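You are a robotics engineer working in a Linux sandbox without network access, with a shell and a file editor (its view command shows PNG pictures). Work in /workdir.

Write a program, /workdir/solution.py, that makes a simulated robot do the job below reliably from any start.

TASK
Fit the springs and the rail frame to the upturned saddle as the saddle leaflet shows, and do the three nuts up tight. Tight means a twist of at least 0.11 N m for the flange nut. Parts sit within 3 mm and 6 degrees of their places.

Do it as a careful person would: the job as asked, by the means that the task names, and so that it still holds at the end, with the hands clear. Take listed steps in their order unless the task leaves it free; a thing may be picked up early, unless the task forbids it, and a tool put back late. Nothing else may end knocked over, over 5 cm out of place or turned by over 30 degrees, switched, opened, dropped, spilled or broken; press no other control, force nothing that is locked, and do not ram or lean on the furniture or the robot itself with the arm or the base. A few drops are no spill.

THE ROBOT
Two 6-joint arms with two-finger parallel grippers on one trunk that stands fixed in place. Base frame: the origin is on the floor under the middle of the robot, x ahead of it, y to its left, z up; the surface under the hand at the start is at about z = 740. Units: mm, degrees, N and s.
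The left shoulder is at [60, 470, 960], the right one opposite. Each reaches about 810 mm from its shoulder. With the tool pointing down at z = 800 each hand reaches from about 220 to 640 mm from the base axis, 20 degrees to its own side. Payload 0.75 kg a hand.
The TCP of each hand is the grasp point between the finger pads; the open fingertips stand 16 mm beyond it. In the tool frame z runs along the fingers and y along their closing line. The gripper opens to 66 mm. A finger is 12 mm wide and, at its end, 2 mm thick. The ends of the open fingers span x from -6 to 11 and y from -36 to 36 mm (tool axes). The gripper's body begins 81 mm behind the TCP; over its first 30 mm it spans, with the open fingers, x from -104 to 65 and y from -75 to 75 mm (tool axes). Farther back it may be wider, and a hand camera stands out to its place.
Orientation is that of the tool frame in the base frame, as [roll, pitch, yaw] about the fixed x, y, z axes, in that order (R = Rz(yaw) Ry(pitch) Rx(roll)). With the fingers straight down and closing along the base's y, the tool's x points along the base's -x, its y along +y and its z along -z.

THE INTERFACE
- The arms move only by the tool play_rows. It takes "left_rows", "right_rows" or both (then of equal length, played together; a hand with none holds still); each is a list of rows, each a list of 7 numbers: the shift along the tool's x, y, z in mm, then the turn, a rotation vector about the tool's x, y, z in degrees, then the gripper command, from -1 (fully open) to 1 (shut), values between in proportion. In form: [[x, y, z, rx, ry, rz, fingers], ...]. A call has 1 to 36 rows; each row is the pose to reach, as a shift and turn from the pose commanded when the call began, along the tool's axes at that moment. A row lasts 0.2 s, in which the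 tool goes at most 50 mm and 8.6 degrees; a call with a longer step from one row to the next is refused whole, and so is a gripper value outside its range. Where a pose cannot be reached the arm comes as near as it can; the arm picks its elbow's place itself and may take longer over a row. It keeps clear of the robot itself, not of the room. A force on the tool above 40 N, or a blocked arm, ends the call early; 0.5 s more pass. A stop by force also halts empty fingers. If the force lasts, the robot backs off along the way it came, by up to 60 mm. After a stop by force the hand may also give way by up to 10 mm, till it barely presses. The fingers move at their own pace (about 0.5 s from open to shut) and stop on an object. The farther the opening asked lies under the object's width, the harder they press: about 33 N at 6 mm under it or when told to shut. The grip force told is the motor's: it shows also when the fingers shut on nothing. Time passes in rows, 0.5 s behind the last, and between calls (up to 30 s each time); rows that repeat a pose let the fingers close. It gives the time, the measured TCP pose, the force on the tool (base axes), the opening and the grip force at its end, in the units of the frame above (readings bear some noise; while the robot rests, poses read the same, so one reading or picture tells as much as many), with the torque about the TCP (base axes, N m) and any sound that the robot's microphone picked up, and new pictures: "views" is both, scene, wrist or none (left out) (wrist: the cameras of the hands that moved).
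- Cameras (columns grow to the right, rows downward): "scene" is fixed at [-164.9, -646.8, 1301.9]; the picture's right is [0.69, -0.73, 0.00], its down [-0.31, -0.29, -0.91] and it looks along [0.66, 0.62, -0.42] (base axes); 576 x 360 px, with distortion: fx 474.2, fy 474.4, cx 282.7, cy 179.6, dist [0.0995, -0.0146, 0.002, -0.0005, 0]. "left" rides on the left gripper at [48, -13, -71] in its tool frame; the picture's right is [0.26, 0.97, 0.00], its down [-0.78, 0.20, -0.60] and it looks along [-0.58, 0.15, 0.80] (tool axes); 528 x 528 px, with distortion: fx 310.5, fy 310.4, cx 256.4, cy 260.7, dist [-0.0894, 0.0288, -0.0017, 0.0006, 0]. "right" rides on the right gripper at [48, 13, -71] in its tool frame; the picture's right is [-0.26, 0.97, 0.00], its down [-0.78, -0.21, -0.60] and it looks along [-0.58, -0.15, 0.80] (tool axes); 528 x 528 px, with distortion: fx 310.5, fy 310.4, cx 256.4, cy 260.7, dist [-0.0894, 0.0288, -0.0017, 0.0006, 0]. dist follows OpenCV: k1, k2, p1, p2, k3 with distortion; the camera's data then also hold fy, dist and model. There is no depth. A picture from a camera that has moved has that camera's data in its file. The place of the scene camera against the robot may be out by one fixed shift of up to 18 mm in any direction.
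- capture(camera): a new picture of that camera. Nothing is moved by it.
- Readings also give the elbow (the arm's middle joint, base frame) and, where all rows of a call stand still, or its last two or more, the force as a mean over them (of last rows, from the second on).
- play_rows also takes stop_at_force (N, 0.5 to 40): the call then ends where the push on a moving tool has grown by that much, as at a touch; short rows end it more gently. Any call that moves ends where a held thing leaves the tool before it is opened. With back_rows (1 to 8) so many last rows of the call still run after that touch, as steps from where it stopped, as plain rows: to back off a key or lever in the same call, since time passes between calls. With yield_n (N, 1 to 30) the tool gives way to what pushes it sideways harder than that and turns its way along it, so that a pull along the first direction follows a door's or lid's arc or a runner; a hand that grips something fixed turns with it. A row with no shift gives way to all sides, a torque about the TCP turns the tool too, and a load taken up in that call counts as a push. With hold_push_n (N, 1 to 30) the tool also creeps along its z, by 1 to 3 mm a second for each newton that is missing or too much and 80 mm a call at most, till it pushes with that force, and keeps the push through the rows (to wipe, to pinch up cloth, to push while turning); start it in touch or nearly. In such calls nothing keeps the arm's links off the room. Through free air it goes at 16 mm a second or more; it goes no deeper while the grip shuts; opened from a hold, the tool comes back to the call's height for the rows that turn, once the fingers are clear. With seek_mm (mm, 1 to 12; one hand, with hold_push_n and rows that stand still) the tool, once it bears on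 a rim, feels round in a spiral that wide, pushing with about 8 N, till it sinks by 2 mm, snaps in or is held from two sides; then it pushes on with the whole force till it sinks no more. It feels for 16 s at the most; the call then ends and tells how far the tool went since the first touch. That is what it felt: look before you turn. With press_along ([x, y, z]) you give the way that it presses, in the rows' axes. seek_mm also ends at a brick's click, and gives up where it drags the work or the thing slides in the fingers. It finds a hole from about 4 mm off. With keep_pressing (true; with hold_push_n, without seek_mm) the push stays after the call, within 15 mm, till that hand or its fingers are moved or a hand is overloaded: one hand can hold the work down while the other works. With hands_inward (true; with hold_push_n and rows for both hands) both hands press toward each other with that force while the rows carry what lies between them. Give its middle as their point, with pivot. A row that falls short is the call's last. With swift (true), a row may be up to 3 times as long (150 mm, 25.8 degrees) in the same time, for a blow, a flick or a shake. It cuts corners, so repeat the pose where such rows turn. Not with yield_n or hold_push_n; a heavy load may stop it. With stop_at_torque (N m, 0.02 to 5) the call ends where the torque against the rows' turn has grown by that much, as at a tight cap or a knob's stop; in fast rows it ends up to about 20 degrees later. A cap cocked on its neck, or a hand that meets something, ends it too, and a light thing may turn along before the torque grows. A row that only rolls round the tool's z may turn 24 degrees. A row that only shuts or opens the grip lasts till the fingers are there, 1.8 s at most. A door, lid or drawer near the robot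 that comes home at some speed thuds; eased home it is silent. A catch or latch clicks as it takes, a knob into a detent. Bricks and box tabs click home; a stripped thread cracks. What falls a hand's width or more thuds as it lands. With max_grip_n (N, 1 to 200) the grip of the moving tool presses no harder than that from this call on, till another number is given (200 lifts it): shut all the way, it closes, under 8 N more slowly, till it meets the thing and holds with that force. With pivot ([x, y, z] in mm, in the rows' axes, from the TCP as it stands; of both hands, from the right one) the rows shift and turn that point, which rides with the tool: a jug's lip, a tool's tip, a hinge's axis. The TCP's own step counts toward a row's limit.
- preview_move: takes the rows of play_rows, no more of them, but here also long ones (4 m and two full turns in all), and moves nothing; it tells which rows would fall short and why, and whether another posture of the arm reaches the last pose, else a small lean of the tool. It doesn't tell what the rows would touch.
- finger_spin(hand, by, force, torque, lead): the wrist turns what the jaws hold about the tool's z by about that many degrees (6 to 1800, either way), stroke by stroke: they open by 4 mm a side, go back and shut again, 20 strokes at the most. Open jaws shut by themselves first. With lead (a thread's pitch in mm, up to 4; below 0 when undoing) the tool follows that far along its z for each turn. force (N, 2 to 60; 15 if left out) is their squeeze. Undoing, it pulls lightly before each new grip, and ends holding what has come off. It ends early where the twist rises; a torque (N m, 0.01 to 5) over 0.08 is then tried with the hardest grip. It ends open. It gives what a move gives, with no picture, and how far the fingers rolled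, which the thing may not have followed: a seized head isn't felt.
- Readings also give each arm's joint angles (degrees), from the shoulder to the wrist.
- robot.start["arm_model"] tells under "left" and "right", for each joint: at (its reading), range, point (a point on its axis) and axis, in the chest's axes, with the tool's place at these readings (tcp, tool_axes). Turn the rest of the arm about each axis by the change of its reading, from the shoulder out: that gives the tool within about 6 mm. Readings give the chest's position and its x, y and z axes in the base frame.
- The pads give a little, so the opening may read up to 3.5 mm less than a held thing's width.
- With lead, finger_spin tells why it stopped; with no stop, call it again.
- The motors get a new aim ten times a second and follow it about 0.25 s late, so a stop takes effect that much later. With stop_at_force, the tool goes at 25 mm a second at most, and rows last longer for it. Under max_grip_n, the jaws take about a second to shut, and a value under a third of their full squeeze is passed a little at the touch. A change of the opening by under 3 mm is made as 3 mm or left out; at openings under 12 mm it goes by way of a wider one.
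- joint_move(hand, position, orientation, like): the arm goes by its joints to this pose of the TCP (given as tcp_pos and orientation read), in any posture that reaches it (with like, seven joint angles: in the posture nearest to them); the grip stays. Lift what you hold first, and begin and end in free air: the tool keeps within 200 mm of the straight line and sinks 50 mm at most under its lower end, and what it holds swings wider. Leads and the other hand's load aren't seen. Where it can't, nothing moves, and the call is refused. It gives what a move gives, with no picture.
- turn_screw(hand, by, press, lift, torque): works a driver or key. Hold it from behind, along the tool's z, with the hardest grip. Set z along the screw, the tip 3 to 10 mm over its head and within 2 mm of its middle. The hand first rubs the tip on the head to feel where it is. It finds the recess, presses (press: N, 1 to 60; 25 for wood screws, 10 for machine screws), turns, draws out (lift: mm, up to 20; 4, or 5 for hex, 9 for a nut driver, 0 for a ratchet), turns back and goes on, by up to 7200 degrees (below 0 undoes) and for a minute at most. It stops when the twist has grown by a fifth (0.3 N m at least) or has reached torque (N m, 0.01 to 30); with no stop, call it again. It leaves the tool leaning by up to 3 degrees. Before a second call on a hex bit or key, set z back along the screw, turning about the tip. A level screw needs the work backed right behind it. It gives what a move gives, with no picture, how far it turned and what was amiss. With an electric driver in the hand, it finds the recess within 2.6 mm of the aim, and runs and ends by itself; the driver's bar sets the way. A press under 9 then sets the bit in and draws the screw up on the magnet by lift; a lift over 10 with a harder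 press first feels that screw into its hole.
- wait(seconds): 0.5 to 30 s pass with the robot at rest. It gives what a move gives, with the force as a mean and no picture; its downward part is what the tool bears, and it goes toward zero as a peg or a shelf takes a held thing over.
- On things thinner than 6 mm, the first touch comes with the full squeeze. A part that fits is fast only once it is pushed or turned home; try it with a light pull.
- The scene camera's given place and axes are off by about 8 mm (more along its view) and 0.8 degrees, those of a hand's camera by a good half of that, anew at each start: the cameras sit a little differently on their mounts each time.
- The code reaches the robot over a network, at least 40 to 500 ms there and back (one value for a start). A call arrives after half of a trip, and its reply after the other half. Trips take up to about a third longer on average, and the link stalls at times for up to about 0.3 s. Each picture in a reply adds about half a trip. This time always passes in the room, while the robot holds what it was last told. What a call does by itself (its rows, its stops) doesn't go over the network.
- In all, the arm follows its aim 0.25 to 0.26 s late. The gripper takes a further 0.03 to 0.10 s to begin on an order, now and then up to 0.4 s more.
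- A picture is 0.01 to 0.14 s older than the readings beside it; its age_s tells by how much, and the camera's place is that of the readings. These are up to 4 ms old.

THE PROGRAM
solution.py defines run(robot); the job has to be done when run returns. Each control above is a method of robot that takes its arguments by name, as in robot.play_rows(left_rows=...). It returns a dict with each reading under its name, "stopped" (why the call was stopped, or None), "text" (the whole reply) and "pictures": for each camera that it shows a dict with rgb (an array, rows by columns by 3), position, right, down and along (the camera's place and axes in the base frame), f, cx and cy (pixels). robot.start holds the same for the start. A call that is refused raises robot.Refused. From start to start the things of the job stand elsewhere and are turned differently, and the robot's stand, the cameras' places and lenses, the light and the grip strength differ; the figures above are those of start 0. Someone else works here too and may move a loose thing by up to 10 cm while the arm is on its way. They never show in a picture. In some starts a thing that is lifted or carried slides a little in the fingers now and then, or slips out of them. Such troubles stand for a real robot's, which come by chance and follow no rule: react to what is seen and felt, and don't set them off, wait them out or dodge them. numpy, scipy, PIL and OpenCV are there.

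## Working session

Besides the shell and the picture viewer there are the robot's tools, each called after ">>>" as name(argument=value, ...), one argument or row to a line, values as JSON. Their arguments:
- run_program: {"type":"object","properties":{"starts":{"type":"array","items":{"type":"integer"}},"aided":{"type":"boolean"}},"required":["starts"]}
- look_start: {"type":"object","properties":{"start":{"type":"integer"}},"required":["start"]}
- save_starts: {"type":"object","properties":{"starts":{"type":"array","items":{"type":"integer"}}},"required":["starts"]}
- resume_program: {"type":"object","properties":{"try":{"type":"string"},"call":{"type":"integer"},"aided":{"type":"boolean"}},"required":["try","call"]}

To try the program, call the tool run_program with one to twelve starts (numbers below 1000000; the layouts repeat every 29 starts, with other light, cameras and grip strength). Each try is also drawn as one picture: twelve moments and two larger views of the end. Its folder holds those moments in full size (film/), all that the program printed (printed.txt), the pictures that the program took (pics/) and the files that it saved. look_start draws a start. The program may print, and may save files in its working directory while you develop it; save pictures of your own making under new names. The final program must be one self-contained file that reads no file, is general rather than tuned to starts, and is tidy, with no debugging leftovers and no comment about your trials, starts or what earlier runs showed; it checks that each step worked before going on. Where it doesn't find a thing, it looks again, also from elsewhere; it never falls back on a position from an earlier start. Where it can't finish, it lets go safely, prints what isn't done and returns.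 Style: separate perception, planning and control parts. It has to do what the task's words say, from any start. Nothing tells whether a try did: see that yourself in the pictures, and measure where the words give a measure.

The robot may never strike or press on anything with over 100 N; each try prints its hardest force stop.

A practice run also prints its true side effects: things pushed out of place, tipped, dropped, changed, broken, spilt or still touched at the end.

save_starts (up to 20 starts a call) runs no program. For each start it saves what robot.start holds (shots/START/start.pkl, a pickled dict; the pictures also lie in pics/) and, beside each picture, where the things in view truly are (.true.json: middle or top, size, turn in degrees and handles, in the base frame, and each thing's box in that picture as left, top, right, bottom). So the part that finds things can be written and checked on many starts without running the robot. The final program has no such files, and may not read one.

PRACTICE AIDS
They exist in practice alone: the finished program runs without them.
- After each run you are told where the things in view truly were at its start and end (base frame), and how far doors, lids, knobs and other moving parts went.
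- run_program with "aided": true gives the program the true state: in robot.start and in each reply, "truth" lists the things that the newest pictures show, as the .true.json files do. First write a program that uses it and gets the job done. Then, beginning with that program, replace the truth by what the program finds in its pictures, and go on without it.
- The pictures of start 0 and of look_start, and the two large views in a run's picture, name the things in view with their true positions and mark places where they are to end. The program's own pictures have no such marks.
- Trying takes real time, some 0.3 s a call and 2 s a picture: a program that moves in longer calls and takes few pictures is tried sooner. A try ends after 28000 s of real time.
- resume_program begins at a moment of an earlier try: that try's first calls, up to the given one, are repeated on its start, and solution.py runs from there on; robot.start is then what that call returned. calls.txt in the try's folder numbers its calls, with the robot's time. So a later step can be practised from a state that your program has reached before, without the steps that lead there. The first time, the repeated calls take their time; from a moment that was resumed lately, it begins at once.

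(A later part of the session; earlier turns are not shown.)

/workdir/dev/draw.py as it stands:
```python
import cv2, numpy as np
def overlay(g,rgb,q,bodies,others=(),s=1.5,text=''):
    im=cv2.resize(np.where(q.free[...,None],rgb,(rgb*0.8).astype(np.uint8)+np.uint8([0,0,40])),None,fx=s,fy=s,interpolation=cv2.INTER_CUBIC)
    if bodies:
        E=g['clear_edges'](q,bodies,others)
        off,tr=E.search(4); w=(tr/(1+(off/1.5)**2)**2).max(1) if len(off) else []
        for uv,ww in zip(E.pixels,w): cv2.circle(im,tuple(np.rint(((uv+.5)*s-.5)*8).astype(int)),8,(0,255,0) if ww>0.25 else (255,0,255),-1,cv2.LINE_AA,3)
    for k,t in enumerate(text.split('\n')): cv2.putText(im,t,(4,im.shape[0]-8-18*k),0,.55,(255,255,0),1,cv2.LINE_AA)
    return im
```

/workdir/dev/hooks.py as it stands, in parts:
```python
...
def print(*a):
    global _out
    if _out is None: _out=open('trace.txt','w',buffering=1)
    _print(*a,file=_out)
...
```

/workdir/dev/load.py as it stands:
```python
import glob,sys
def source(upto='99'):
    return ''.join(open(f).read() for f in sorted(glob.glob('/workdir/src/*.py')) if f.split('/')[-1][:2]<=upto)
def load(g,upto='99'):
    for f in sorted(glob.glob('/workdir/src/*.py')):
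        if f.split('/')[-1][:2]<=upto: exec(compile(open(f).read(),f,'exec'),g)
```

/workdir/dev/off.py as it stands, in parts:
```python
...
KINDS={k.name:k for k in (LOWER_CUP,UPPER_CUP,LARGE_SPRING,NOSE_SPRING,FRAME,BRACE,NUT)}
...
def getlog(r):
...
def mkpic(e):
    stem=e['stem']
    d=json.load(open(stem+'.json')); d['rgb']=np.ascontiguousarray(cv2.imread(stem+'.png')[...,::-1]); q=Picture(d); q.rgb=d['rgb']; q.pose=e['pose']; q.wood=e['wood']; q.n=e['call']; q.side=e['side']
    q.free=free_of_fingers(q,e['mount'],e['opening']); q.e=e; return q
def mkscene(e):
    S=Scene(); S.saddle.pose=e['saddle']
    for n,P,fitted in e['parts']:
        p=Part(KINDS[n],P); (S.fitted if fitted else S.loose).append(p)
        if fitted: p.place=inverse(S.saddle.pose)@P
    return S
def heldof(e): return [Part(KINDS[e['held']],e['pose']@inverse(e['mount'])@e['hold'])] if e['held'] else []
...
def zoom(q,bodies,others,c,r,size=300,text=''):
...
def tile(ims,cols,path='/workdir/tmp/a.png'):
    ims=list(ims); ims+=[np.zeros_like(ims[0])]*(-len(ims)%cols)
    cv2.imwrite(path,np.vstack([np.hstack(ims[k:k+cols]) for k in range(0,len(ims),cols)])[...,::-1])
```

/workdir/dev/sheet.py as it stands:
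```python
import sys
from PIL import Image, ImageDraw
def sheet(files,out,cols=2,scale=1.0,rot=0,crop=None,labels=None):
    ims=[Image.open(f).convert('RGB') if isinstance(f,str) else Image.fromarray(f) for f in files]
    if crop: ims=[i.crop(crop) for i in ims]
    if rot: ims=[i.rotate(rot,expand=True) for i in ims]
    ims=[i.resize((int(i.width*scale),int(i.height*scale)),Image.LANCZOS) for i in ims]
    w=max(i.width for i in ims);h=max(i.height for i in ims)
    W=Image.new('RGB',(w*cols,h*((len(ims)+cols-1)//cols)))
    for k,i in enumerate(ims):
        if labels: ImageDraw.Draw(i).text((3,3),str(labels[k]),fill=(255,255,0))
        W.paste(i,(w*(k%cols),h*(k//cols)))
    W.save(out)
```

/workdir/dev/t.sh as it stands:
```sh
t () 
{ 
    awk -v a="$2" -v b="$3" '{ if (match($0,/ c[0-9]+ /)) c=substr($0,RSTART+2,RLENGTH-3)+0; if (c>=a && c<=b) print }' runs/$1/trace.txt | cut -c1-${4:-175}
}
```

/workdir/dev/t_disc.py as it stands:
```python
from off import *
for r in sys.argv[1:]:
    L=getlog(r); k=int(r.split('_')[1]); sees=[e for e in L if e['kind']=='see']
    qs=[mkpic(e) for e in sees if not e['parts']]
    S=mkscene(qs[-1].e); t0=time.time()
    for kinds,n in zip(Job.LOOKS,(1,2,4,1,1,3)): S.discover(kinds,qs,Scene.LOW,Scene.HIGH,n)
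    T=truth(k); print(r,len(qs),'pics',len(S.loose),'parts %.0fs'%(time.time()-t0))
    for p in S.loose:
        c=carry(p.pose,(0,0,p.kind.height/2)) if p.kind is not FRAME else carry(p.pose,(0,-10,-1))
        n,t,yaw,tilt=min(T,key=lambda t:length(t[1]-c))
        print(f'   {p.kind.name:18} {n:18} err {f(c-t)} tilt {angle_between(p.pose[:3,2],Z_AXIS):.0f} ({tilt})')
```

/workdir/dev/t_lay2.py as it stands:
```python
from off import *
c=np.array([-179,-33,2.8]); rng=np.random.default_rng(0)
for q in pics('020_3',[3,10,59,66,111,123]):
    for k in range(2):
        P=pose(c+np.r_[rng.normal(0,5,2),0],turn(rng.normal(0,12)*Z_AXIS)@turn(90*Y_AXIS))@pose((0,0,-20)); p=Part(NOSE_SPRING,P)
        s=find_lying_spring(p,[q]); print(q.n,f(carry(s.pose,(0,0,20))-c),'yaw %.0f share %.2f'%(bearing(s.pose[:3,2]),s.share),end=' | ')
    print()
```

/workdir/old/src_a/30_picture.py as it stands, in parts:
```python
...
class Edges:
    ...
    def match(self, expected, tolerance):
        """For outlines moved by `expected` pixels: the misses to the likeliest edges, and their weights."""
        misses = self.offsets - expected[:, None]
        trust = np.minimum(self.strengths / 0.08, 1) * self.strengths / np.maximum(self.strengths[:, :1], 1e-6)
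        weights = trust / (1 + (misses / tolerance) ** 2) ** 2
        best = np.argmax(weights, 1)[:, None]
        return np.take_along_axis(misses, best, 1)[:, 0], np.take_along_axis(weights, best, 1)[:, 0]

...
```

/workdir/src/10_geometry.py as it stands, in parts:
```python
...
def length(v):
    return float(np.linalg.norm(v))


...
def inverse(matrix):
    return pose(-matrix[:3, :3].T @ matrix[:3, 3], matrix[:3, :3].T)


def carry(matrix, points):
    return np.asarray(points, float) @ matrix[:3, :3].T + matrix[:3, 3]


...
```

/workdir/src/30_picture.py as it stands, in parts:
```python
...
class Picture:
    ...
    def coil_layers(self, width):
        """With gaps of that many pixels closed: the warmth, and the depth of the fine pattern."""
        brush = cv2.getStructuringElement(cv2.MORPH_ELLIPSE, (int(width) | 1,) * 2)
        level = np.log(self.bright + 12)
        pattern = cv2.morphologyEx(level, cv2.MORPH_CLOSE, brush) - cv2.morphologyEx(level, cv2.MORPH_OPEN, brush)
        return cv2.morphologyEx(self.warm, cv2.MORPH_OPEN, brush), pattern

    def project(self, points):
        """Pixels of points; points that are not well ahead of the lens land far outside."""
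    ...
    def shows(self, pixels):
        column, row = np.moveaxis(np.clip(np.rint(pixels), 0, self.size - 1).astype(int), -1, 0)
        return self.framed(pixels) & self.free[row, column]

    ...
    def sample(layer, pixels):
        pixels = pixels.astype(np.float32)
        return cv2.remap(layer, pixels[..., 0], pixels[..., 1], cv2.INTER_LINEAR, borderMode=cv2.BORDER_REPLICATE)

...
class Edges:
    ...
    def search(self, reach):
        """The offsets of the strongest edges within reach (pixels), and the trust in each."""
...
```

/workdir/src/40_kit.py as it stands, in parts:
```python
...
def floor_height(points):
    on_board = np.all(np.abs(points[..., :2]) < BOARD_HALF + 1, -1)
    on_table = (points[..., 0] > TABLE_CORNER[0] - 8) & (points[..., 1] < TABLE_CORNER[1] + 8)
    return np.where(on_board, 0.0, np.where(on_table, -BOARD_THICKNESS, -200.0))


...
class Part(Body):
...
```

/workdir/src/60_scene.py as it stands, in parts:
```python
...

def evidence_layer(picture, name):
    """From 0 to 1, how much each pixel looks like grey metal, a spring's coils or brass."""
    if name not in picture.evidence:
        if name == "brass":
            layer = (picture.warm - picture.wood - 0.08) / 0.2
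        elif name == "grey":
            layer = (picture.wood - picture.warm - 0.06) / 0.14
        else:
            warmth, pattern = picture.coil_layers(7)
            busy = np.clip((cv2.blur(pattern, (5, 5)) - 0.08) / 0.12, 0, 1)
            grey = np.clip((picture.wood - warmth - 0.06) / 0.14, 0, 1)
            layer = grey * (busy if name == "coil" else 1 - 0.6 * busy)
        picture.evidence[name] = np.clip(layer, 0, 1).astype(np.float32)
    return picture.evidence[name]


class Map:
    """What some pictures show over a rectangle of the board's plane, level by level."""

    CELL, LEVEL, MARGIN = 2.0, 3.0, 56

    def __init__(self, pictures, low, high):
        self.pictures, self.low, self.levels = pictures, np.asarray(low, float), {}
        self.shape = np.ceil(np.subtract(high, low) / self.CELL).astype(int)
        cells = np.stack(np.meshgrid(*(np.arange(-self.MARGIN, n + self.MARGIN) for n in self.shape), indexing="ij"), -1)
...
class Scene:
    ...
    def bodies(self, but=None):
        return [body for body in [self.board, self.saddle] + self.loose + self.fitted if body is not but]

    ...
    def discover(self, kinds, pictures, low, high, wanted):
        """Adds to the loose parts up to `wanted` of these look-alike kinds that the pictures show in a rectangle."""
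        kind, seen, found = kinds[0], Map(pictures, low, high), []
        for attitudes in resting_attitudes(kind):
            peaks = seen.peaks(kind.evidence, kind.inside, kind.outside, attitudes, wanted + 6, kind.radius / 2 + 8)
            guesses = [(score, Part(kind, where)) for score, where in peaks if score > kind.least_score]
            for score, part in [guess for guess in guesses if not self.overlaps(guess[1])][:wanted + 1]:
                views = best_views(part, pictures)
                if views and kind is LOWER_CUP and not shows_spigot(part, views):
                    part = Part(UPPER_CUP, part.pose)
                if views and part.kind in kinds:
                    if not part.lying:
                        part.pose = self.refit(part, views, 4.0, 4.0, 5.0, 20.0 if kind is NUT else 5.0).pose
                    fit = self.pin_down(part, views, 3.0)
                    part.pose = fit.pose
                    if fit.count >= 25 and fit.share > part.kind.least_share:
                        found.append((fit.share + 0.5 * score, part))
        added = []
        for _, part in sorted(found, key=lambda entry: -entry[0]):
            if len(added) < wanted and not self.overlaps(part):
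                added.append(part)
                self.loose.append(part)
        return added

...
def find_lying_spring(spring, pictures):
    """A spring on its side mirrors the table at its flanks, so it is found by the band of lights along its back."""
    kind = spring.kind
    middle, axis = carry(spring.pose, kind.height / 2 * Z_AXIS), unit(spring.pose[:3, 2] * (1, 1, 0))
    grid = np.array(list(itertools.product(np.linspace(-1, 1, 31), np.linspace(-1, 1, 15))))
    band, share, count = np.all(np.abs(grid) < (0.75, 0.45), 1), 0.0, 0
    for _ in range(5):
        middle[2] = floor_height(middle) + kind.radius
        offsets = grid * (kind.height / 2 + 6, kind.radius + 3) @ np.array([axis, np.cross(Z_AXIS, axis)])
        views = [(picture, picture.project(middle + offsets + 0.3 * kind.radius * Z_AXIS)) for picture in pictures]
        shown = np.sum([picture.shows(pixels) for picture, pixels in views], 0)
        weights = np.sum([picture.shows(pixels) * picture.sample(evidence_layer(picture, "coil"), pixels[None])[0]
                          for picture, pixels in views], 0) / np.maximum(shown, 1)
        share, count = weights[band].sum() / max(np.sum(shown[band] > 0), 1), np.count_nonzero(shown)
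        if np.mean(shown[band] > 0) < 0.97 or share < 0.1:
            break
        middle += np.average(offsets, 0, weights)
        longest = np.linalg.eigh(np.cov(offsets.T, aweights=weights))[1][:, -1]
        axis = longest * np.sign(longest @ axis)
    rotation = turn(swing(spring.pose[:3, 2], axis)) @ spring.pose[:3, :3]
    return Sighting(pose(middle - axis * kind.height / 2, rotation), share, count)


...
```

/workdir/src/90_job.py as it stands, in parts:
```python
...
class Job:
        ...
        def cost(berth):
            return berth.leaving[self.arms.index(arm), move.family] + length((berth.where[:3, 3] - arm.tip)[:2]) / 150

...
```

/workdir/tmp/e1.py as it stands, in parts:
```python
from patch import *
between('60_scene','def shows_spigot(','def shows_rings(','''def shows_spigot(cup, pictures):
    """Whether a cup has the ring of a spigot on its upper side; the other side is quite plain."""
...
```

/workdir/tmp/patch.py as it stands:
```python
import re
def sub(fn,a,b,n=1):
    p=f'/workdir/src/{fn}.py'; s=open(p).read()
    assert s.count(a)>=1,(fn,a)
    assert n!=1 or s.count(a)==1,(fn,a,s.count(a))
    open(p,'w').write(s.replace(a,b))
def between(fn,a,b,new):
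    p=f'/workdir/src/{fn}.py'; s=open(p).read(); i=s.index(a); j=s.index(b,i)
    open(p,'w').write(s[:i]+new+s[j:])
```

```bash
cd /workdir; cat > tmp/e2.py <<'E'
from patch import *
between('60_scene','def evidence_layer(','class Map:','''def evidence_layer(picture, name, gap=7):
    """From 0 to 1, how much each pixel looks like grey metal, brass, or coils up to `gap` pixels apart."""
    if (name, gap) not in picture.evidence:
        if name == "brass":
            layer = (picture.warm - picture.wood - 0.08) / 0.2
        elif name == "grey":
            layer = (picture.wood - picture.warm - 0.06) / 0.14
        else:
            warmth, pattern = picture.coil_layers(gap)
            busy = np.clip((cv2.blur(pattern, (5, 5)) - 0.08) / 0.12, 0, 1)
            grey = np.clip((picture.wood - warmth - 0.06) / 0.14, 0, 1)
            layer = grey * (busy if name == "coil" else 1 - 0.6 * busy)
        picture.evidence[name, gap] = np.clip(layer, 0, 1).astype(np.float32)
    return picture.evidence[name, gap]


''')
between('60_scene','''    band, share, count = np.all''','''        if np.mean(shown[band]''','''    band, share, count = np.all(np.abs(grid) < (0.75, 0.45), 1), 0.0, 0
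    layers = [evidence_layer(picture, "coil", int(np.clip(2100 / length(picture.eye - middle), 7, 21))) for picture in pictures]
    for _ in range(5):
        middle[2] = floor_height(middle) + kind.radius
        offsets = grid * (kind.height / 2 + 6, kind.radius + 3) @ np.array([axis, np.cross(Z_AXIS, axis)])
        shown, weights = np.zeros((2, len(grid)))
        for picture, layer in zip(pictures, layers):
            pixels = picture.project(middle + offsets + 0.3 * kind.radius * Z_AXIS)
            shown += picture.shows(pixels)
            weights += picture.shows(pixels) * picture.sample(layer, pixels[None])[0]
        weights /= np.maximum(shown, 1)
        share, count = 0.6 * weights[band].sum() / max(np.count_nonzero(shown[band]), 1), np.count_nonzero(shown)
''')
sub('60_scene','found.append((fit.share + 0.5 * score, part))','found.append((fit.share + 0.5 * score - 0.5 * part.lying, part))')
E
cd tmp; python3 e2.py; cd ../dev; python3 t_disc.py 020_3 020_7 020_21 2>&1 | cut -c1-120 | grep -v "nut\|brace\|frame\|cup"; python3 t_lay2.py
```

```text
020_3 10 pics 12 parts 16s
   large spring       large coil spring  err [3.3 3.7 -0.9] tilt 9 (0)
   large spring       large coil spring  err [0.2 0.3 0.0] tilt 0 (0)
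   nose spring        small nose spring  err [-2.3 -0.3 0.8] tilt 90 (90)
020_7 10 pics 12 parts 16s
   large spring       large coil spring  err [0.3 -0.1 -0.0] tilt 0 (0)
   large spring       large coil spring  err [0.9 1.0 0.0] tilt 0 (0)
   nose spring        small nose spring  err [0.4 0.4 0.0] tilt 0 (0)
020_21 10 pics 12 parts 14s
   large spring       large coil spring  err [-0.0 0.3 0.0] tilt 0 (0)
   large spring       large coil spring  err [-0.4 0.1 0.0] tilt 0 (0)
   nose spring        small nose spring  err [0.2 1.1 0.0] tilt 0 (0)
3 [-3.4 -0.8 0.0] yaw 2 share 0.52 | 3 [-3.4 -0.8 0.0] yaw 2 share 0.52 | 
10 [-1.3 0.2 0.0] yaw -0 share 0.55 | 10 [-1.3 0.2 0.0] yaw -0 share 0.55 | 
59 [-11.6 -1.1 0.0] yaw -15 share 0.57 | 59 [-3.7 -2.7 0.0] yaw -4 share 0.51 | 
66 [-2.1 -2.9 0.0] yaw 0 share 0.43 | 66 [-2.1 -2.9 0.0] yaw 0 share 0.43 | 
111 [-0.2 0.1 0.0] yaw 0 share 0.56 | 111 [-0.2 0.1 0.0] yaw 0 share 0.56 | 
123 [-1.0 0.4 0.0] yaw 2 share 0.56 | 123 [-1.0 0.4 0.0] yaw 2 share 0.56 | 
```

>>> run_program(
  starts=[1,3,54,60,45,51,63,39],
  aided=true,
)

```text
start 1: the program ran to its end; ended at 1224 s after 452 calls; force stops 0; side effects: none; picture: runs/022_start1/film.png
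truly, at the start (base frame, mm): spring cup middle [385.0, 100.0, 761.0], turned -90.0 degrees; spring cup middle [385.0, 240.0, 757.0], turned -90.0 degrees; large coil spring middle [307.0, -73.0, 770.0], turned -26.0 degrees; spring cup middle [460.0, 100.0, 761.0], turned -90.0 degrees; spring cup middle [460.0, 240.0, 757.0], turned -90.0 degrees; large coil spring middle [499.0, 168.0, 779.0], turned 99.0 degrees; small nose spring middle [308.0, 179.0, 760.0], turned 61.0 degrees; rail frame middle [365.0, -362.0, 763.0], turned -75.0 degrees; cross brace middle [550.0, 195.0, 760.0], turned -90.0 degrees; flange nut middle [555.0, -267.0, 762.0], turned -90.0 degrees; flange nut middle [555.0, -329.0, 762.0], turned -90.0 degrees; flange nut middle [555.0, -391.0, 762.0], turned -90.0 degrees; saddle top middle [455.0, -85.0, 805.0], turned -90.0 degrees; saddle board middle [480.0, -90.0, 764.0], turned -90.0 degrees
truly, at the end (base frame, mm): spring cup middle [513.0, -10.0, 776.0], turned -120.0 degrees; spring cup middle [393.0, -9.0, 833.0], turned -164.0 degrees; large coil spring middle [512.0, -10.0, 805.0], turned -42.0 degrees; spring cup middle [513.0, -10.0, 833.0], turned -46.0 degrees; small nose spring middle [452.0, -179.0, 792.0], turned -41.0 degrees; rail frame middle [452.0, -95.0, 837.0], turned -90.0 degrees; cross brace middle [453.0, -9.0, 843.0], turned 0.0 degrees; saddle board middle [479.0, -90.0, 764.0], turned -90.0 degrees; saddle top middle [453.0, -85.0, 805.0], turned -90.0 degrees
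c105 Setback: the nose spring is not where it was.
c452 The saddle is assembled and its three nuts are tight.
real time 2914

start 3: the program ran to its end; ended at 1782 s after 585 calls; force stops 0; side effects: none; picture: runs/022_start3/film.png
truly, at the start (base frame, mm): spring cup middle [385.0, 250.0, 761.0], turned -90.0 degrees; spring cup middle [385.0, 390.0, 757.0], turned -90.0 degrees; large coil spring middle [313.0, 443.0, 770.0], turned 91.0 degrees; spring cup middle [460.0, 250.0, 761.0], turned -90.0 degrees; spring cup middle [460.0, 390.0, 757.0], turned -90.0 degrees; large coil spring middle [460.0, 320.0, 779.0], turned -90.0 degrees; small nose spring middle [301.0, 27.0, 751.0], turned -90.0 degrees; rail frame middle [425.0, -199.0, 773.0], turned -98.0 degrees; cross brace middle [550.0, 345.0, 760.0], turned -90.0 degrees; flange nut middle [555.0, -117.0, 762.0], turned -90.0 degrees; flange nut middle [555.0, -179.0, 762.0], turned -90.0 degrees; flange nut middle [555.0, -241.0, 762.0], turned -90.0 degrees; saddle top middle [455.0, 65.0, 805.0], turned -90.0 degrees; saddle board middle [480.0, 60.0, 764.0], turned -90.0 degrees
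truly, at the end (base frame, mm): spring cup middle [382.0, 123.0, 776.0], turned -90.0 degrees; spring cup middle [501.0, 120.0, 833.0], turned -121.0 degrees; large coil spring middle [501.0, 121.0, 805.0], turned -16.0 degrees; spring cup middle [501.0, 121.0, 776.0], turned -1.0 degrees; spring cup middle [382.0, 123.0, 833.0], turned -121.0 degrees; large coil spring middle [382.0, 123.0, 805.0], turned -120.0 degrees; small nose spring middle [438.0, -48.0, 792.0], turned -29.0 degrees; rail frame middle [440.0, 36.0, 837.0], turned -91.0 degrees; cross brace middle [442.0, 123.0, 843.0], turned -1.0 degrees; flange nut middle [382.0, 123.0, 851.0], turned 148.0 degrees; flange nut middle [438.0, -48.0, 821.0], turned -66.0 degrees; flange nut middle [502.0, 121.0, 851.0], turned -90.0 degrees; cage nut middle [590.0, -465.0, 761.0], turned -90.0 degrees; saddle top middle [440.0, 46.0, 805.0], turned -91.0 degrees; cage nut middle [590.0, -530.0, 761.0], turned -90.0 degrees; dust shield middle [655.0, -465.0, 759.0], turned -90.0 degrees
c172 Setback: the nose spring does not go onto its stud.
c230 Setback: the nose spring is not held rightly.
c236 Setback: the board is not where it was.
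c301 Setback: the nose spring on the nose stud is not seen in its place.
c328 Setback: the rail frame is not seen in its place.
c585 The saddle is assembled and its three nuts are tight.
real time 3520

start 54: the program ran to its end; ended at 1593 s after 491 calls; force stops 0; side effects: none; picture: runs/022_start54/film.png
truly, at the start (base frame, mm): spring cup middle [385.0, 50.0, 761.0], turned -90.0 degrees; spring cup middle [385.0, 190.0, 757.0], turned -90.0 degrees; large coil spring middle [615.0, 194.0, 779.0], turned 104.0 degrees; spring cup middle [460.0, 50.0, 761.0], turned -90.0 degrees; spring cup middle [460.0, 190.0, 757.0], turned -90.0 degrees; large coil spring middle [612.0, -9.0, 779.0], turned -149.0 degrees; small nose spring middle [298.0, 242.0, 751.0], turned -128.0 degrees; rail frame middle [420.0, -469.0, 764.0], turned -174.0 degrees; cross brace middle [550.0, 145.0, 760.0], turned -90.0 degrees; flange nut middle [555.0, -317.0, 762.0], turned -90.0 degrees; flange nut middle [555.0, -379.0, 762.0], turned -90.0 degrees; flange nut middle [555.0, -441.0, 762.0], turned -90.0 degrees; saddle top middle [455.0, -135.0, 805.0], turned -90.0 degrees; saddle board middle [480.0, -140.0, 764.0], turned -90.0 degrees
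truly, at the end (base frame, mm): spring cup middle [512.0, -60.0, 776.0], turned -120.0 degrees; spring cup middle [392.0, -60.0, 833.0], turned -67.0 degrees; large coil spring middle [512.0, -61.0, 805.0], turned 106.0 degrees; spring cup middle [512.0, -60.0, 833.0], turned -45.0 degrees; large coil spring middle [392.0, -60.0, 805.0], turned 164.0 degrees; small nose spring middle [454.0, -229.0, 792.0], turned 103.0 degrees; rail frame middle [453.0, -146.0, 837.0], turned -90.0 degrees; cross brace middle [452.0, -59.0, 843.0], turned 0.0 degrees; flange nut middle [453.0, -230.0, 821.0], turned -100.0 degrees; flange nut middle [512.0, -59.0, 851.0], turned -117.0 degrees; saddle board middle [479.0, -141.0, 764.0], turned -90.0 degrees; saddle top middle [453.0, -135.0, 805.0], turned -90.0 degrees
c128 Setback: the nose spring is not held rightly.
c141 Setback: the nose spring is not where it was.
c160 Setback: the left arm was stopped on its way.
c470 Setback: a flange nut is stuck above its seat.
c491 The saddle is assembled and its three nuts are tight.
real time 3180

start 60: the program ran to its end; ended at 1268 s after 474 calls; force stops 0; side effects: none; picture: runs/022_start60/film.png
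truly, at the start (base frame, mm): spring cup middle [385.0, 100.0, 761.0], turned -90.0 degrees; spring cup middle [385.0, 240.0, 757.0], turned -90.0 degrees; large coil spring middle [310.0, 68.0, 770.0], turned -90.0 degrees; spring cup middle [460.0, 100.0, 761.0], turned -90.0 degrees; spring cup middle [460.0, 240.0, 757.0], turned -90.0 degrees; large coil spring middle [460.0, 170.0, 779.0], turned -90.0 degrees; small nose spring middle [348.0, 297.0, 760.0], turned 52.0 degrees; rail frame middle [393.0, -383.0, 764.0], turned -86.0 degrees; cross brace middle [550.0, 195.0, 760.0], turned -90.0 degrees; flange nut middle [555.0, -267.0, 762.0], turned -90.0 degrees; flange nut middle [555.0, -329.0, 762.0], turned -90.0 degrees; flange nut middle [555.0, -391.0, 762.0], turned -90.0 degrees; saddle top middle [455.0, -85.0, 805.0], turned -90.0 degrees; saddle board middle [480.0, -90.0, 764.0], turned -90.0 degrees
truly, at the end (base frame, mm): spring cup middle [511.0, -11.0, 776.0], turned -105.0 degrees; spring cup middle [391.0, -12.0, 833.0], turned -165.0 degrees; large coil spring middle [511.0, -12.0, 805.0], turned -90.0 degrees; spring cup middle [391.0, -11.0, 776.0], turned -46.0 degrees; spring cup middle [511.0, -11.0, 833.0], turned -165.0 degrees; large coil spring middle [390.0, -11.0, 805.0], turned -120.0 degrees; small nose spring middle [452.0, -181.0, 792.0], turned -44.0 degrees; rail frame middle [451.0, -97.0, 837.0], turned -90.0 degrees; cross brace middle [451.0, -10.0, 843.0], turned 0.0 degrees; flange nut middle [511.0, -11.0, 851.0], turned -117.0 degrees; flange nut middle [391.0, -11.0, 851.0], turned 163.0 degrees; flange nut middle [453.0, -181.0, 821.0], turned -163.0 degrees; saddle board middle [479.0, -91.0, 764.0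], turned -90.0 degrees; saddle top middle [452.0, -87.0, 805.0], turned -90.0 degrees
c412 Setback: a flange nut is stuck above its seat.
c474 The saddle is assembled and its three nuts are tight.
real time 3026

start 45: the program ran to its end; ended at 1253 s after 449 calls; force stops 0; side effects: none; picture: runs/022_start45/film.png
truly, at the start (base frame, mm): spring cup middle [335.0, 50.0, 761.0], turned -90.0 degrees; spring cup middle [335.0, 190.0, 757.0], turned -90.0 degrees; large coil spring middle [279.0, 254.0, 774.0], turned -86.0 degrees; spring cup middle [410.0, 50.0, 761.0], turned -90.0 degrees; spring cup middle [410.0, 190.0, 757.0], turned -90.0 degrees; large coil spring middle [253.0, -92.0, 770.0], turned -54.0 degrees; small nose spring middle [259.0, 123.0, 760.0], turned -41.0 degrees; rail frame middle [357.0, -483.0, 763.0], turned -12.0 degrees; cross brace middle [500.0, 145.0, 760.0], turned -90.0 degrees; flange nut middle [505.0, -317.0, 762.0], turned -90.0 degrees; flange nut middle [505.0, -379.0, 762.0], turned -90.0 degrees; flange nut middle [505.0, -441.0, 762.0], turned -90.0 degrees; saddle top middle [405.0, -135.0, 805.0], turned -90.0 degrees; saddle board middle [430.0, -140.0, 764.0], turned -90.0 degrees; saddle leaflet middle [700.0, -415.0, 873.0], turned -90.0 degrees
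truly, at the end (base frame, mm): spring cup middle [462.0, -59.0, 776.0], turned -108.0 degrees; spring cup middle [342.0, -59.0, 833.0], turned -44.0 degrees; large coil spring middle [343.0, -60.0, 805.0], turned -82.0 degrees; spring cup middle [343.0, -60.0, 776.0], turned -74.0 degrees; spring cup middle [462.0, -59.0, 833.0], turned -163.0 degrees; large coil spring middle [462.0, -60.0, 805.0], turned -83.0 degrees; small nose spring middle [403.0, -229.0, 792.0], turned -29.0 degrees; rail frame middle [403.0, -145.0, 837.0], turned -90.0 degrees; cross brace middle [402.0, -58.0, 843.0], turned 0.0 degrees; flange nut middle [404.0, -229.0, 821.0], turned -111.0 degrees; flange nut middle [463.0, -59.0, 851.0], turned 150.0 degrees; flange nut middle [343.0, -59.0, 851.0], turned -102.0 degrees; saddle board middle [430.0, -140.0, 764.0], turned -90.0 degrees; saddle top middle [403.0, -134.0, 805.0], turned -90.0 degrees; saddle leaflet middle [700.0, -415.0, 873.0], turned -90.0 degrees; cage nut middle [540.0, -665.0, 761.0], turned -90.0 degrees
c114 Setback: the large spring does not go onto its stud.
c449 The saddle is assembled and its three nuts are tight.
real time 2466

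start 51: the program ran to its end; ended at 1376 s after 425 calls; force stops 0; side effects: none; picture: runs/022_start51/film.png
truly, at the start (base frame, mm): spring cup middle [385.0, 100.0, 761.0], turned -90.0 degrees; spring cup middle [385.0, 240.0, 757.0], turned -90.0 degrees; large coil spring middle [353.0, 307.0, 770.0], turned 111.0 degrees; spring cup middle [460.0, 100.0, 761.0], turned -90.0 degrees; spring cup middle [460.0, 240.0, 757.0], turned -90.0 degrees; large coil spring middle [594.0, -102.0, 779.0], turned 176.0 degrees; small nose spring middle [598.0, -153.0, 769.0], turned -107.0 degrees; rail frame middle [384.0, -389.0, 762.0], turned -12.0 degrees; cross brace middle [550.0, 195.0, 760.0], turned -90.0 degrees; flange nut middle [555.0, -267.0, 762.0], turned -90.0 degrees; flange nut middle [555.0, -329.0, 762.0], turned -90.0 degrees; flange nut middle [555.0, -391.0, 762.0], turned -90.0 degrees; saddle top middle [455.0, -85.0, 805.0], turned -90.0 degrees; saddle board middle [480.0, -90.0, 764.0], turned -90.0 degrees
truly, at the end (base frame, mm): spring cup middle [512.0, -8.0, 776.0], turned -133.0 degrees; large coil spring middle [392.0, -10.0, 805.0], turned 20.0 degrees; spring cup middle [392.0, -10.0, 776.0], turned -75.0 degrees; spring cup middle [512.0, -8.0, 833.0], turned -164.0 degrees; large coil spring middle [511.0, -9.0, 805.0], turned 161.0 degrees; small nose spring middle [454.0, -179.0, 792.0], turned -128.0 degrees; rail frame middle [453.0, -94.0, 837.0], turned -89.0 degrees; cross brace middle [452.0, -8.0, 843.0], turned 1.0 degrees; flange nut middle [512.0, -8.0, 851.0], turned 165.0 degrees; flange nut middle [455.0, -179.0, 821.0], turned -175.0 degrees; saddle board middle [479.0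, -90.0, 764.0], turned -90.0 degrees; saddle top middle [454.0, -84.0, 805.0], turned -89.0 degrees; cage nut middle [590.0, -615.0, 761.0], turned -90.0 degrees
c400 Setback: a flange nut is stuck above its seat.
c425 The saddle is assembled and its three nuts are tight.
real time 3121

start 63: the program ran to its end; ended at 1498 s after 514 calls; force stops 0; side effects: none; picture: runs/022_start63/film.png
truly, at the start (base frame, mm): spring cup middle [435.0, 250.0, 761.0], turned -90.0 degrees; spring cup middle [435.0, 390.0, 757.0], turned -90.0 degrees; large coil spring middle [356.0, 142.0, 770.0], turned 74.0 degrees; spring cup middle [510.0, 250.0, 761.0], turned -90.0 degrees; spring cup middle [510.0, 390.0, 757.0], turned -90.0 degrees; large coil spring middle [493.0, 458.0, 770.0], turned 64.0 degrees; small nose spring middle [655.0, 104.0, 769.0], turned 84.0 degrees; rail frame middle [459.0, -209.0, 763.0], turned 48.0 degrees; cross brace middle [600.0, 345.0, 760.0], turned -90.0 degrees; flange nut middle [605.0, -117.0, 762.0], turned -90.0 degrees; flange nut middle [605.0, -179.0, 762.0], turned -90.0 degrees; flange nut middle [605.0, -241.0, 762.0], turned -90.0 degrees; saddle top middle [505.0, 65.0, 805.0], turned -90.0 degrees; saddle board middle [530.0, 60.0, 764.0], turned -90.0 degrees
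truly, at the end (base frame, mm): spring cup middle [438.0, 137.0, 776.0], turned -90.0 degrees; spring cup middle [558.0, 136.0, 833.0], turned -164.0 degrees; large coil spring middle [558.0, 137.0, 805.0], turned 59.0 degrees; spring cup middle [558.0, 136.0, 776.0], turned -2.0 degrees; spring cup middle [438.0, 137.0, 833.0], turned -120.0 degrees; large coil spring middle [438.0, 137.0, 805.0], turned 20.0 degrees; small nose spring middle [497.0, -32.0, 792.0], turned 75.0 degrees; rail frame middle [497.0, 52.0, 837.0], turned -91.0 degrees; cross brace middle [498.0, 138.0, 843.0], turned -1.0 degrees; flange nut middle [497.0, -33.0, 821.0], turned -99.0 degrees; flange nut middle [439.0, 138.0, 851.0], turned 67.0 degrees; flange nut middle [559.0, 137.0, 851.0], turned 169.0 degrees; saddle top middle [498.0, 62.0, 805.0], turned -90.0 degrees; cage nut middle [640.0, -465.0, 761.0], turned -90.0 degrees; cage nut middle [640.0, -530.0, 761.0], turned -90.0 degrees
c514 The saddle is assembled and its three nuts are tight.
real time 3336

start 39: the program ran to its end; ended at 1366 s after 423 calls; force stops 0; side effects: none; picture: runs/022_start39/film.png
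truly, at the start (base frame, mm): spring cup middle [335.0, 150.0, 761.0], turned -90.0 degrees; spring cup middle [335.0, 290.0, 757.0], turned -90.0 degrees; large coil spring middle [365.0, 218.0, 779.0], turned 46.0 degrees; spring cup middle [410.0, 150.0, 761.0], turned -90.0 degrees; spring cup middle [410.0, 290.0, 757.0], turned -90.0 degrees; large coil spring middle [295.0, 353.0, 770.0], turned 177.0 degrees; small nose spring middle [557.0, -102.0, 769.0], turned -159.0 degrees; rail frame middle [358.0, -346.0, 761.0], turned 36.0 degrees; cross brace middle [500.0, 245.0, 760.0], turned -90.0 degrees; flange nut middle [505.0, -217.0, 762.0], turned -90.0 degrees; flange nut middle [505.0, -279.0, 762.0], turned -90.0 degrees; flange nut middle [505.0, -341.0, 762.0], turned -90.0 degrees; saddle board middle [430.0, -40.0, 764.0], turned -90.0 degrees; saddle top middle [405.0, -35.0, 805.0], turned -90.0 degrees; saddle leaflet middle [700.0, -315.0, 873.0], turned -90.0 degrees
truly, at the end (base frame, mm): spring cup middle [343.0, 43.0, 776.0], turned -1.0 degrees; spring cup middle [463.0, 42.0, 833.0], turned -166.0 degrees; large coil spring middle [462.0, 43.0, 805.0], turned 0.0 degrees; spring cup middle [343.0, 44.0, 833.0], turned -120.0 degrees; large coil spring middle [342.0, 44.0, 805.0], turned 119.0 degrees; small nose spring middle [401.0, -127.0, 792.0], turned -139.0 degrees; rail frame middle [401.0, -43.0, 837.0], turned -91.0 degrees; cross brace middle [402.0, 44.0, 843.0], turned -1.0 degrees; flange nut middle [463.0, 42.0, 851.0], turned -122.0 degrees; flange nut middle [343.0, 44.0, 851.0], turned -153.0 degrees; cage nut middle [540.0, -565.0, 761.0], turned -90.0 degrees; dust shield middle [605.0, -565.0, 759.0],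 turned -90.0 degrees; saddle leaflet middle [700.0, -315.0, 873.0], turned -90.0 degrees; saddle board middle [428.0, -38.0, 764.0], turned -90.0 degrees
c140 Setback: the right arm was stopped on its way.
c423 The saddle is assembled and its three nuts are tight.
real time 2967
```

```bash
cd /workdir; cat > dev/t_thread.py <<'E'
import sys,re,glob,numpy as np
def vec(s): return np.array([float(x) for x in s.split()])
for d in sorted(glob.glob(f'/workdir/runs/{sys.argv[1]}*')):
    L=open(d+'/trace.txt').read().split('\n'); out=[]; gate=None; last=None; cur=None; c=0
    for i,l in enumerate(L):
        m=re.search(r' c(\d+) t',l); c=int(m.group(1)) if m else c
        if l.startswith('PLAN'): m=re.match(r'PLAN (.*) (left|right) cost.*pitch \d+->(\d+) yaw .*->(\S+) from',l); kind,side,pitch,yaw=m.groups(); gate=None
        if '_thread [' in l: gate=float(re.search(r'\[([-\d.]+)',l).group(1)); n=0
        if gate is None: continue
        if 'miss [' in l:
            last=vec(re.search(r'miss \[(.*)\]',l).group(1)); n+=1
            if cur: cur.append(last)
        if '_dip' in l and not cur: cur=[last]; c0=c; n0=n
        if cur and ('_lower' in l or 'Setback' in l or '_align' in l):
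            y=np.radians(float(yaw)); R=np.array([[np.cos(y),np.sin(y)],[-np.sin(y),np.cos(y)]]); a,b=cur[0],cur[-1]
            out.append(f"{d.split('start')[1]:>3} c{c0:<3} {kind[:12]:12} {side[0]} p{pitch:>2} n{n0} aim {-(R@a[:2])[0]:4.1f} {-(R@a[:2])[1]:4.1f} h {-a[2]-gate:4.1f} -> {-(R@b[:2])[0]:4.1f} {-(R@b[:2])[1]:4.1f} h {-b[2]-gate:5.1f} {'ok' if '_lower' in l else 'MISS'}")
            cur=None; n=0
        if '_lower' in l or 'Setback' in l: gate=None
    print('\n'.join(o for o in out if len(sys.argv)<3 or re.search(sys.argv[2],o)),end='\n' if any(len(sys.argv)<3 or re.search(sys.argv[2],o) for o in out) else '')
E
python3 dev/t_thread.py 022 | awk '{k=$3" "$4; t[k]++; if ($NF=="MISS") m[k]++} END{for(k in t) print k,t[k],m[k]+0}'; python3 dev/t_thread.py 022 MISS
```

```text
cross brace 10 2
large spring 33 17
lower spring 18 2
flange nut 30 6
rail frame 9 0
upper spring 16 0
nose spring 22 14
  1 c189 flange nut   r p 5 n4 aim  0.9  0.3 h  2.5 ->  1.1  0.7 h   0.3 MISS
  1 c196 flange nut   r p 5 n5 aim  2.0 -0.1 h  4.8 ->  1.1  0.5 h   0.2 MISS
  1 c212 flange nut   r p 0 n2 aim  1.6 -0.2 h  2.9 ->  2.4 -0.3 h   0.8 MISS
  1 c217 flange nut   r p 0 n3 aim  2.5 -0.5 h  3.8 ->  2.6 -0.9 h   0.6 MISS
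  3 c54  large spring l p10 n4 aim -0.4  1.9 h  4.1 ->  0.2  0.8 h  -0.1 MISS
  3 c118 nose spring  l p60 n5 aim -0.7 -1.4 h  4.8 ->  0.1 -0.1 h  -2.7 MISS
  3 c127 nose spring  l p60 n5 aim  0.5 -2.1 h  8.9 -> -0.2 -0.1 h  -2.5 MISS
  3 c135 nose spring  l p60 n5 aim -0.7 -1.7 h  6.5 -> -0.2 -0.5 h  -2.5 MISS
  3 c144 nose spring  l p60 n5 aim -0.6 -3.1 h  5.8 -> -0.0 -0.5 h  -3.0 MISS
  3 c152 nose spring  l p60 n5 aim  0.3 -1.2 h  7.0 -> -0.0 -0.0 h  -2.8 MISS
  3 c161 nose spring  l p60 n5 aim -1.3 -2.8 h  7.1 -> -1.1 -3.1 h   4.7 MISS
  3 c169 nose spring  l p60 n5 aim -0.7 -3.6 h  7.2 -> -0.5 -0.8 h  -2.7 MISS
  3 c211 nose spring  r p10 n5 aim  7.0  6.5 h 10.3 ->  7.1  7.0 h  -7.4 MISS
  3 c220 nose spring  r p10 n5 aim  4.1  5.5 h  0.9 ->  5.9  6.7 h  -3.0 MISS
  3 c229 nose spring  r p10 n5 aim  4.3  5.6 h  6.7 ->  4.3  5.6 h   6.7 MISS
 39 c62  large spring l p 5 n1 aim  2.6 -0.1 h  5.3 -> -5.0  0.3 h  -6.4 MISS
 39 c67  large spring l p 5 n3 aim  2.2  1.2 h  5.0 -> -5.2  0.8 h  -6.2 MISS
 39 c73  large spring l p 5 n4 aim  1.4 -0.8 h  5.0 -> -4.7 -0.7 h  -6.3 MISS
 39 c77  large spring l p 5 n2 aim  3.4 -0.8 h  5.9 ->  2.3 -0.5 h  -1.0 MISS
 39 c81  large spring l p 5 n2 aim  1.9  0.6 h  5.6 -> -5.2  0.1 h  -5.2 MISS
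 39 c86  large spring l p 5 n3 aim  1.3 -0.6 h  4.1 -> -5.2 -0.4 h  -5.1 MISS
 45 c82  large spring l p20 n5 aim -0.6 -0.3 h  4.7 -> -1.4  1.2 h   1.1 MISS
 45 c89  large spring l p20 n5 aim -1.6 -0.2 h  4.4 -> -0.6 -1.1 h   1.7 MISS
 45 c93  large spring l p20 n2 aim  0.1  1.1 h  4.6 ->  0.0  0.7 h   1.9 MISS
 45 c101 large spring l p20 n5 aim -1.0  1.9 h  9.0 -> -1.8  2.7 h   1.8 MISS
 45 c104 large spring l p20 n1 aim -0.8  0.2 h  2.6 -> -1.0  0.3 h   2.0 MISS
 45 c108 large spring l p20 n2 aim -0.3  2.6 h  5.7 -> -0.2  2.1 h   2.0 MISS
 45 c112 large spring l p20 n2 aim -1.6  1.7 h  4.9 -> -1.5  1.3 h   1.9 MISS
 51 c35  lower spring l p10 n1 aim  0.4 -0.6 h  3.2 ->  0.3 -0.7 h   0.2 MISS
 51 c141 cross brace  l p30 n2 aim  0.8 -0.6 h  5.3 ->  0.7 -0.9 h   0.0 MISS
 51 c145 cross brace  l p30 n2 aim  1.1 -0.6 h  5.4 ->  0.6 -0.6 h  -0.2 MISS
 51 c192 flange nut   r p 0 n1 aim  1.7  0.5 h  4.3 ->  1.7  0.7 h   0.0 MISS
 51 c199 flange nut   r p 0 n5 aim  2.0  0.3 h  3.3 ->  1.6 -0.0 h   0.3 MISS
 54 c56  large spring l p40 n5 aim  1.0  0.3 h  5.1 ->  0.9 -0.4 h  -2.2 MISS
 54 c62  large spring l p40 n3 aim  1.2  0.8 h  2.5 ->  1.3  0.7 h  -2.5 MISS
 54 c67  large spring l p40 n2 aim  1.5 -0.6 h  7.7 ->  1.0 -2.0 h  -2.3 MISS
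 54 c197 nose spring  r p 0 n4 aim  2.5  0.7 h  5.6 -> -5.9  0.2 h  -6.4 MISS
 54 c201 nose spring  r p 0 n2 aim  3.2  0.3 h  4.3 ->  4.1 -0.1 h   2.5 MISS
 63 c23  lower spring l p20 n2 aim  0.6 -0.8 h  4.3 ->  0.8 -1.4 h   0.1 MISS
 63 c116 nose spring  l p40 n5 aim -0.2 -1.1 h  4.0 ->  1.1 -1.4 h   3.1 MISS
 63 c121 nose spring  l p40 n3 aim  1.3  0.6 h  3.6 ->  2.0  0.2 h   3.1 MISS
```

```bash
cd /workdir; source dev/t.sh; t 022_start39 52 64 150 | grep -v "see#\|fit(" ; t 022_start45 68 84 150 | grep -v "see#\|fit("; cat > dev/zv.py <<'E'
# zv.py RUN:call,call ... [r=60] : zoom on the held part (or fingertips)
from off import *
ims=[]; r=55; cols=4; raw=False
for a in sys.argv[1:]:
    if a.startswith('r='): r=float(a[2:])
    elif a.startswith('c='): cols=int(a[2:])
    elif a=='raw': raw=True
    else:
        run,ns=a.split(':'); L=getlog(run)
        for e in [e for e in L if e['kind']=='see' and e['call'] in map(int,ns.split(','))]:
            q=mkpic(e); S=mkscene(e); fits=[x for x in L if x['kind']=='fit' and x['call']==e['call'] and x['name']]
            nxt=[x for x in L if x['kind']=='see' and x['call']>e['call'] and x['side']==e['side']]
            H=heldof(e)
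            if H and nxt and nxt[0]['held']: H=[Part(H[0].kind,e['pose']@inverse(e['mount'])@nxt[0]['hold'])]
            elif fits: H=[Part(KINDS[fits[-1]['name'][0]],fits[-1]['pose'])]
            c=carry(H[0].pose,(0,0,H[0].kind.height/3)) if H else carry(e['pose']@inverse(e['mount']),FINGERTIP)
            ims.append(zoom(q,[] if raw else H,S.bodies() if e['held'] else [],c,r,1200//cols,run))
tile(ims,cols)
E
python3 dev/zv.py 022_39:56,57,62,63 022_45:71,72,82,83 022_54:56,57,197,198
```

```text
  l c52 t174 rt246 tip [35.0 80.0 59.8] err [0.5 -0.5 -0.3 -0.2 -0.2 -0.0] q [-46 -31 51 -1 58 0] F [11 -12 0] tw -0.01 op 38.9
  set_opening 51.0 c53 t176 rt252 -> 51.0 gf 0.0
  l c54 t179 rt255 tip [35.1 79.9 93.8] err [-0.1 0.6 -1.2 0.1 -0.1 0.1] q [-46 -34 49 -1 62 -0] F [3 -2 -2] tw -0.02 op 51.0
  ON SADDLE large spring [2.2 1.3 -1.9 1.8 -0.6 -0.0]
STEP fit large spring on the near stud c54 t179 rt255
PLAN large spring left cost 0.3+0.0 pitch 4->5 yaw -15->-60 from [-129.7 388.4 -7.9] to [-84.9 80.1 26.3]
  l c55 t185 rt262 tip [-131.8 392.1 82.5] err [1.3 -0.2 1.6 -0.0 -0.5 -0.2] q [-22 -79 125 -7 45 -1] F [2 -1 1] tw -0.04 op 65.9
  l c56 t188 rt265 tip [-134.8 393.8 43.1] err [0.4 -0.3 0.1 -0.2 0.1 0.1] q [-24 -69 122 -3 44 -7] F [-1 0 -0] tw 0.01 op 51.0
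  l c57 t191 rt267 tip [-134.2 395.7 25.6] err [1.0 0.0 0.6 0.1 -0.0 -0.2] q [-24 -66 122 -2 40 -6] F [-0 0 -4] tw -0.09 op 51.0
  set_opening 0 c58 t192 rt268 -> 39.2 gf 25.0
  l c59 t194 rt271 tip [-134.2 395.1 55.6] err [0.0 -0.3 -0.0 -0.1 -0.1 0.1] q [-24 -71 121 -2 46 -7] F [0 -1 -2] tw -0.05 op 39.2
    IN HAND hold [-0.2 0.4 0.6 -0.2 -0.8 -0.1]
  l c60 t200 rt277 tip [-85.8 80.7 162.1] err [-0.9 1.8 -2.4 0.2 0.1 -0.1] q [-56 -37 40 -1 94 6] F [2 -2 -2] tw 0.00 op 38.6
  _align [90.9, 3.0]
  l c61 t202 rt280 tip [-84.8 79.6 149.5] err [0.2 -0.1 -2.4 0.2 0.2 -0.0] q [-56 -36 41 -1 93 6] F [1 -1 -3] tw 0.01 op 38.6
    IN HAND True hold [1.1 -0.0 0.9 0.2 1.2 -0.1] miss [0.9 -0.9 -88.6 -1.8 -1.4 0.1]
  _thread [6.0]
  _align [10.5, 0.7]
  l c62 t206 rt284 tip [-84.4 78.2 72.7] err [-0.5 0.2 1.1 0.1 0.1 -0.1] q [-56 -34 52 -1 78 6] F [-2 3 -1] tw -0.02 op 38.6
    IN HAND True hold [-0.1 -0.0 1.2 0.1 0.2 -0.1] miss [-1.2 2.3 -11.3 0.7 0.4 0.0]
  _dip [14.3]
  l c63 t209 rt292 tip [-85.6 81.7 60.6] err [0.9 0.3 2.1 -0.1 -0.1 0.0] q [-56 -32 52 -1 78 6] F [-1 4 -2] tw 0.02 op 38.6
    IN HAND True hold [3.0 -0.2 1.1 0.2 2.8 -0.1] miss [2.2 -4.5 0.4 -2.6 -1.6 0.1]
  l c64 t212 rt299 tip [-86.1 82.3 72.6] err [-0.5 0.6 -2.6 0.2 0.2 0.0] q [-56 -33 51 -1 80 6] F [1 -2 -4] tw 0.04 op 38.6
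  _align [10.5, 0.7]
  r c68 t189 rt269 tip [-124.0 -242.5 241.2] err [0.6 0.1 -1.6 -0.1 0.2 0.0] q [20 -96 107 -1 78 21] F [0 -0 -2] tw 0.00 op 51.4
PLAN large spring left cost 0.3+1.8 pitch 12->20 yaw -45->165 from [-143.5 398.7 -10.3] to [-85.5 78.4 26.3]
  l c69 t193 rt271 tip [-147.6 403.9 78.4] err [0.7 1.9 -0.1 -0.1 -0.1 0.1] q [-45 -65 107 5 60 -2] F [1 0 -3] tw -0.05 op 65.8
  l c70 t195 rt274 tip [-152.1 398.2 46.9] err [0.9 -1.4 1.5 0.0 0.1 -0.1] q [-46 -60 108 6 54 -4] F [2 -2 -1] tw 0.06 op 50.7
  l c71 t198 rt276 tip [-151.8 399.1 27.9] err [1.4 -0.9 0.1 -0.1 -0.2 0.1] q [-46 -58 109 6 51 -5] F [4 -4 -2] tw 0.05 op 50.7
  set_opening 0 c72 t199 rt278 -> 37.8 gf 27.1
  l c73 t202 rt280 tip [-152.0 398.4 57.1] err [-0.4 -0.6 -0.9 -0.2 0.0 -0.0] q [-46 -62 108 5 55 -4] F [3 -3 -4] tw 0.00 op 37.8
    IN HAND hold [2.4 0.0 -0.1 -0.0 1.9 0.2]
  l c74 t209 rt289 tip [-85.5 79.0 164.5] err [-0.3 0.5 0.8 0.2 0.3 0.1] q [-68 -33 35 17 78 125] F [-0 2 -2] tw -0.03 op 37.8
  _align [90.9, 3.0]
  l c75 t211 rt292 tip [-86.0 78.8 146.3] err [0.1 0.2 -4.2 0.0 0.2 0.0] q [-68 -32 38 17 75 124] F [5 -13 -0] tw 0.05 op 37.8
    IN HAND True hold [2.1 0.1 -1.1 0.1 2.0 0.3] miss [4.8 -1.3 -87.1 0.1 -0.3 -0.2]
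  l c76 t213 rt296 tip [-85.3 78.7 148.9] err [0.0 0.0 -0.8 0.2 0.2 -0.1] q [-68 -31 36 17 76 125] F [0 -4 -2] tw 0.01 op 37.8
    IN HAND True hold [1.7 0.1 -1.4 0.2 1.4 0.3] miss [1.1 -0.5 -90.0 -0.4 -0.6 0.1]
  _thread [6.0]
  _align [10.5, 0.7]
  l c77 t217 rt301 tip [-85.4 77.5 68.2] err [-1.2 0.4 -1.0 -0.1 0.1 -0.2] q [-68 -27 44 19 64 121] F [6 -13 -1] tw 0.08 op 37.8
    IN HAND True hold [1.7 0.1 -1.5 0.3 1.4 0.3] miss [0.9 2.0 -9.5 -0.0 -0.0 0.3]
  l c78 t219 rt304 tip [-84.9 78.1 68.2] err [-0.1 0.7 -0.2 0.1 0.1 0.1] q [-68 -28 44 19 64 121] F [1 1 -3] tw 0.05 op 37.8
    IN HAND True hold [1.8 0.1 -1.6 0.3 1.5 0.3] miss [-0.4 0.5 -9.7 -0.4 0.3 0.1]
  l c79 t221 rt308 tip [-85.0 78.3 68.3] err [-0.2 0.9 -0.0 0.2 0.1 0.3] q [-68 -27 44 19 64 121] F [-3 10 -2] tw -0.00 op 37.6
    IN HAND True hold [2.3 -0.0 0.8 0.1 2.0 0.2] miss [-1.5 0.5 -7.3 -0.1 0.7 -0.1]
  l c80 t223 rt311 tip [-86.3 75.5 72.1] err [-0.8 -1.7 0.9 -0.2 -0.0 -0.1] q [-68 -27 43 18 65 122] F [4 -9 0] tw 0.05 op 37.4
    IN HAND True hold [2.4 0.0 1.2 0.1 2.2 0.2] miss [0.0 3.5 -11.2 0.3 0.3 0.1]
  l c81 t225 rt314 tip [-86.1 78.1 72.4] err [-0.3 0.9 0.2 0.3 0.1 0.2] q [-68 -27 43 18 66 122] F [-4 13 -2] tw -0.03 op 37.4
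    IN HAND True hold [2.3 0.0 1.3 0.0 2.2 0.2] miss [-0.6 -0.1 -10.7 -0.5 0.4 -0.1]
  l c82 t227 rt317 tip [-85.9 77.3 72.4] err [-0.1 0.2 0.4 0.0 0.0 0.2] q [-68 -27 43 18 65 121] F [2 -3 -1] tw 0.04 op 37.4
  _dip [14.7]
  l c83 t230 rt325 tip [-85.5 77.0 68.0] err [1.8 -3.1 9.7 -0.7 -0.6 -0.0] q [-68 -26 42 19 66 121] F [2 -3 3] tw -0.02 op 37.4
    IN HAND True hold [2.4 0.1 1.4 -0.0 2.3 0.2] miss [-1.0 1.5 -7.1 -0.6 0.5 -0.3]
  l c84 t232 rt330 tip [-83.8 77.1 71.7] err [1.7 0.2 -3.4 0.1 0.1 -0.0] q [-68 -26 41 18 67 122] F [4 -9 -3] tw 0.01 op 37.4
  _align [10.5, 0.7]
```

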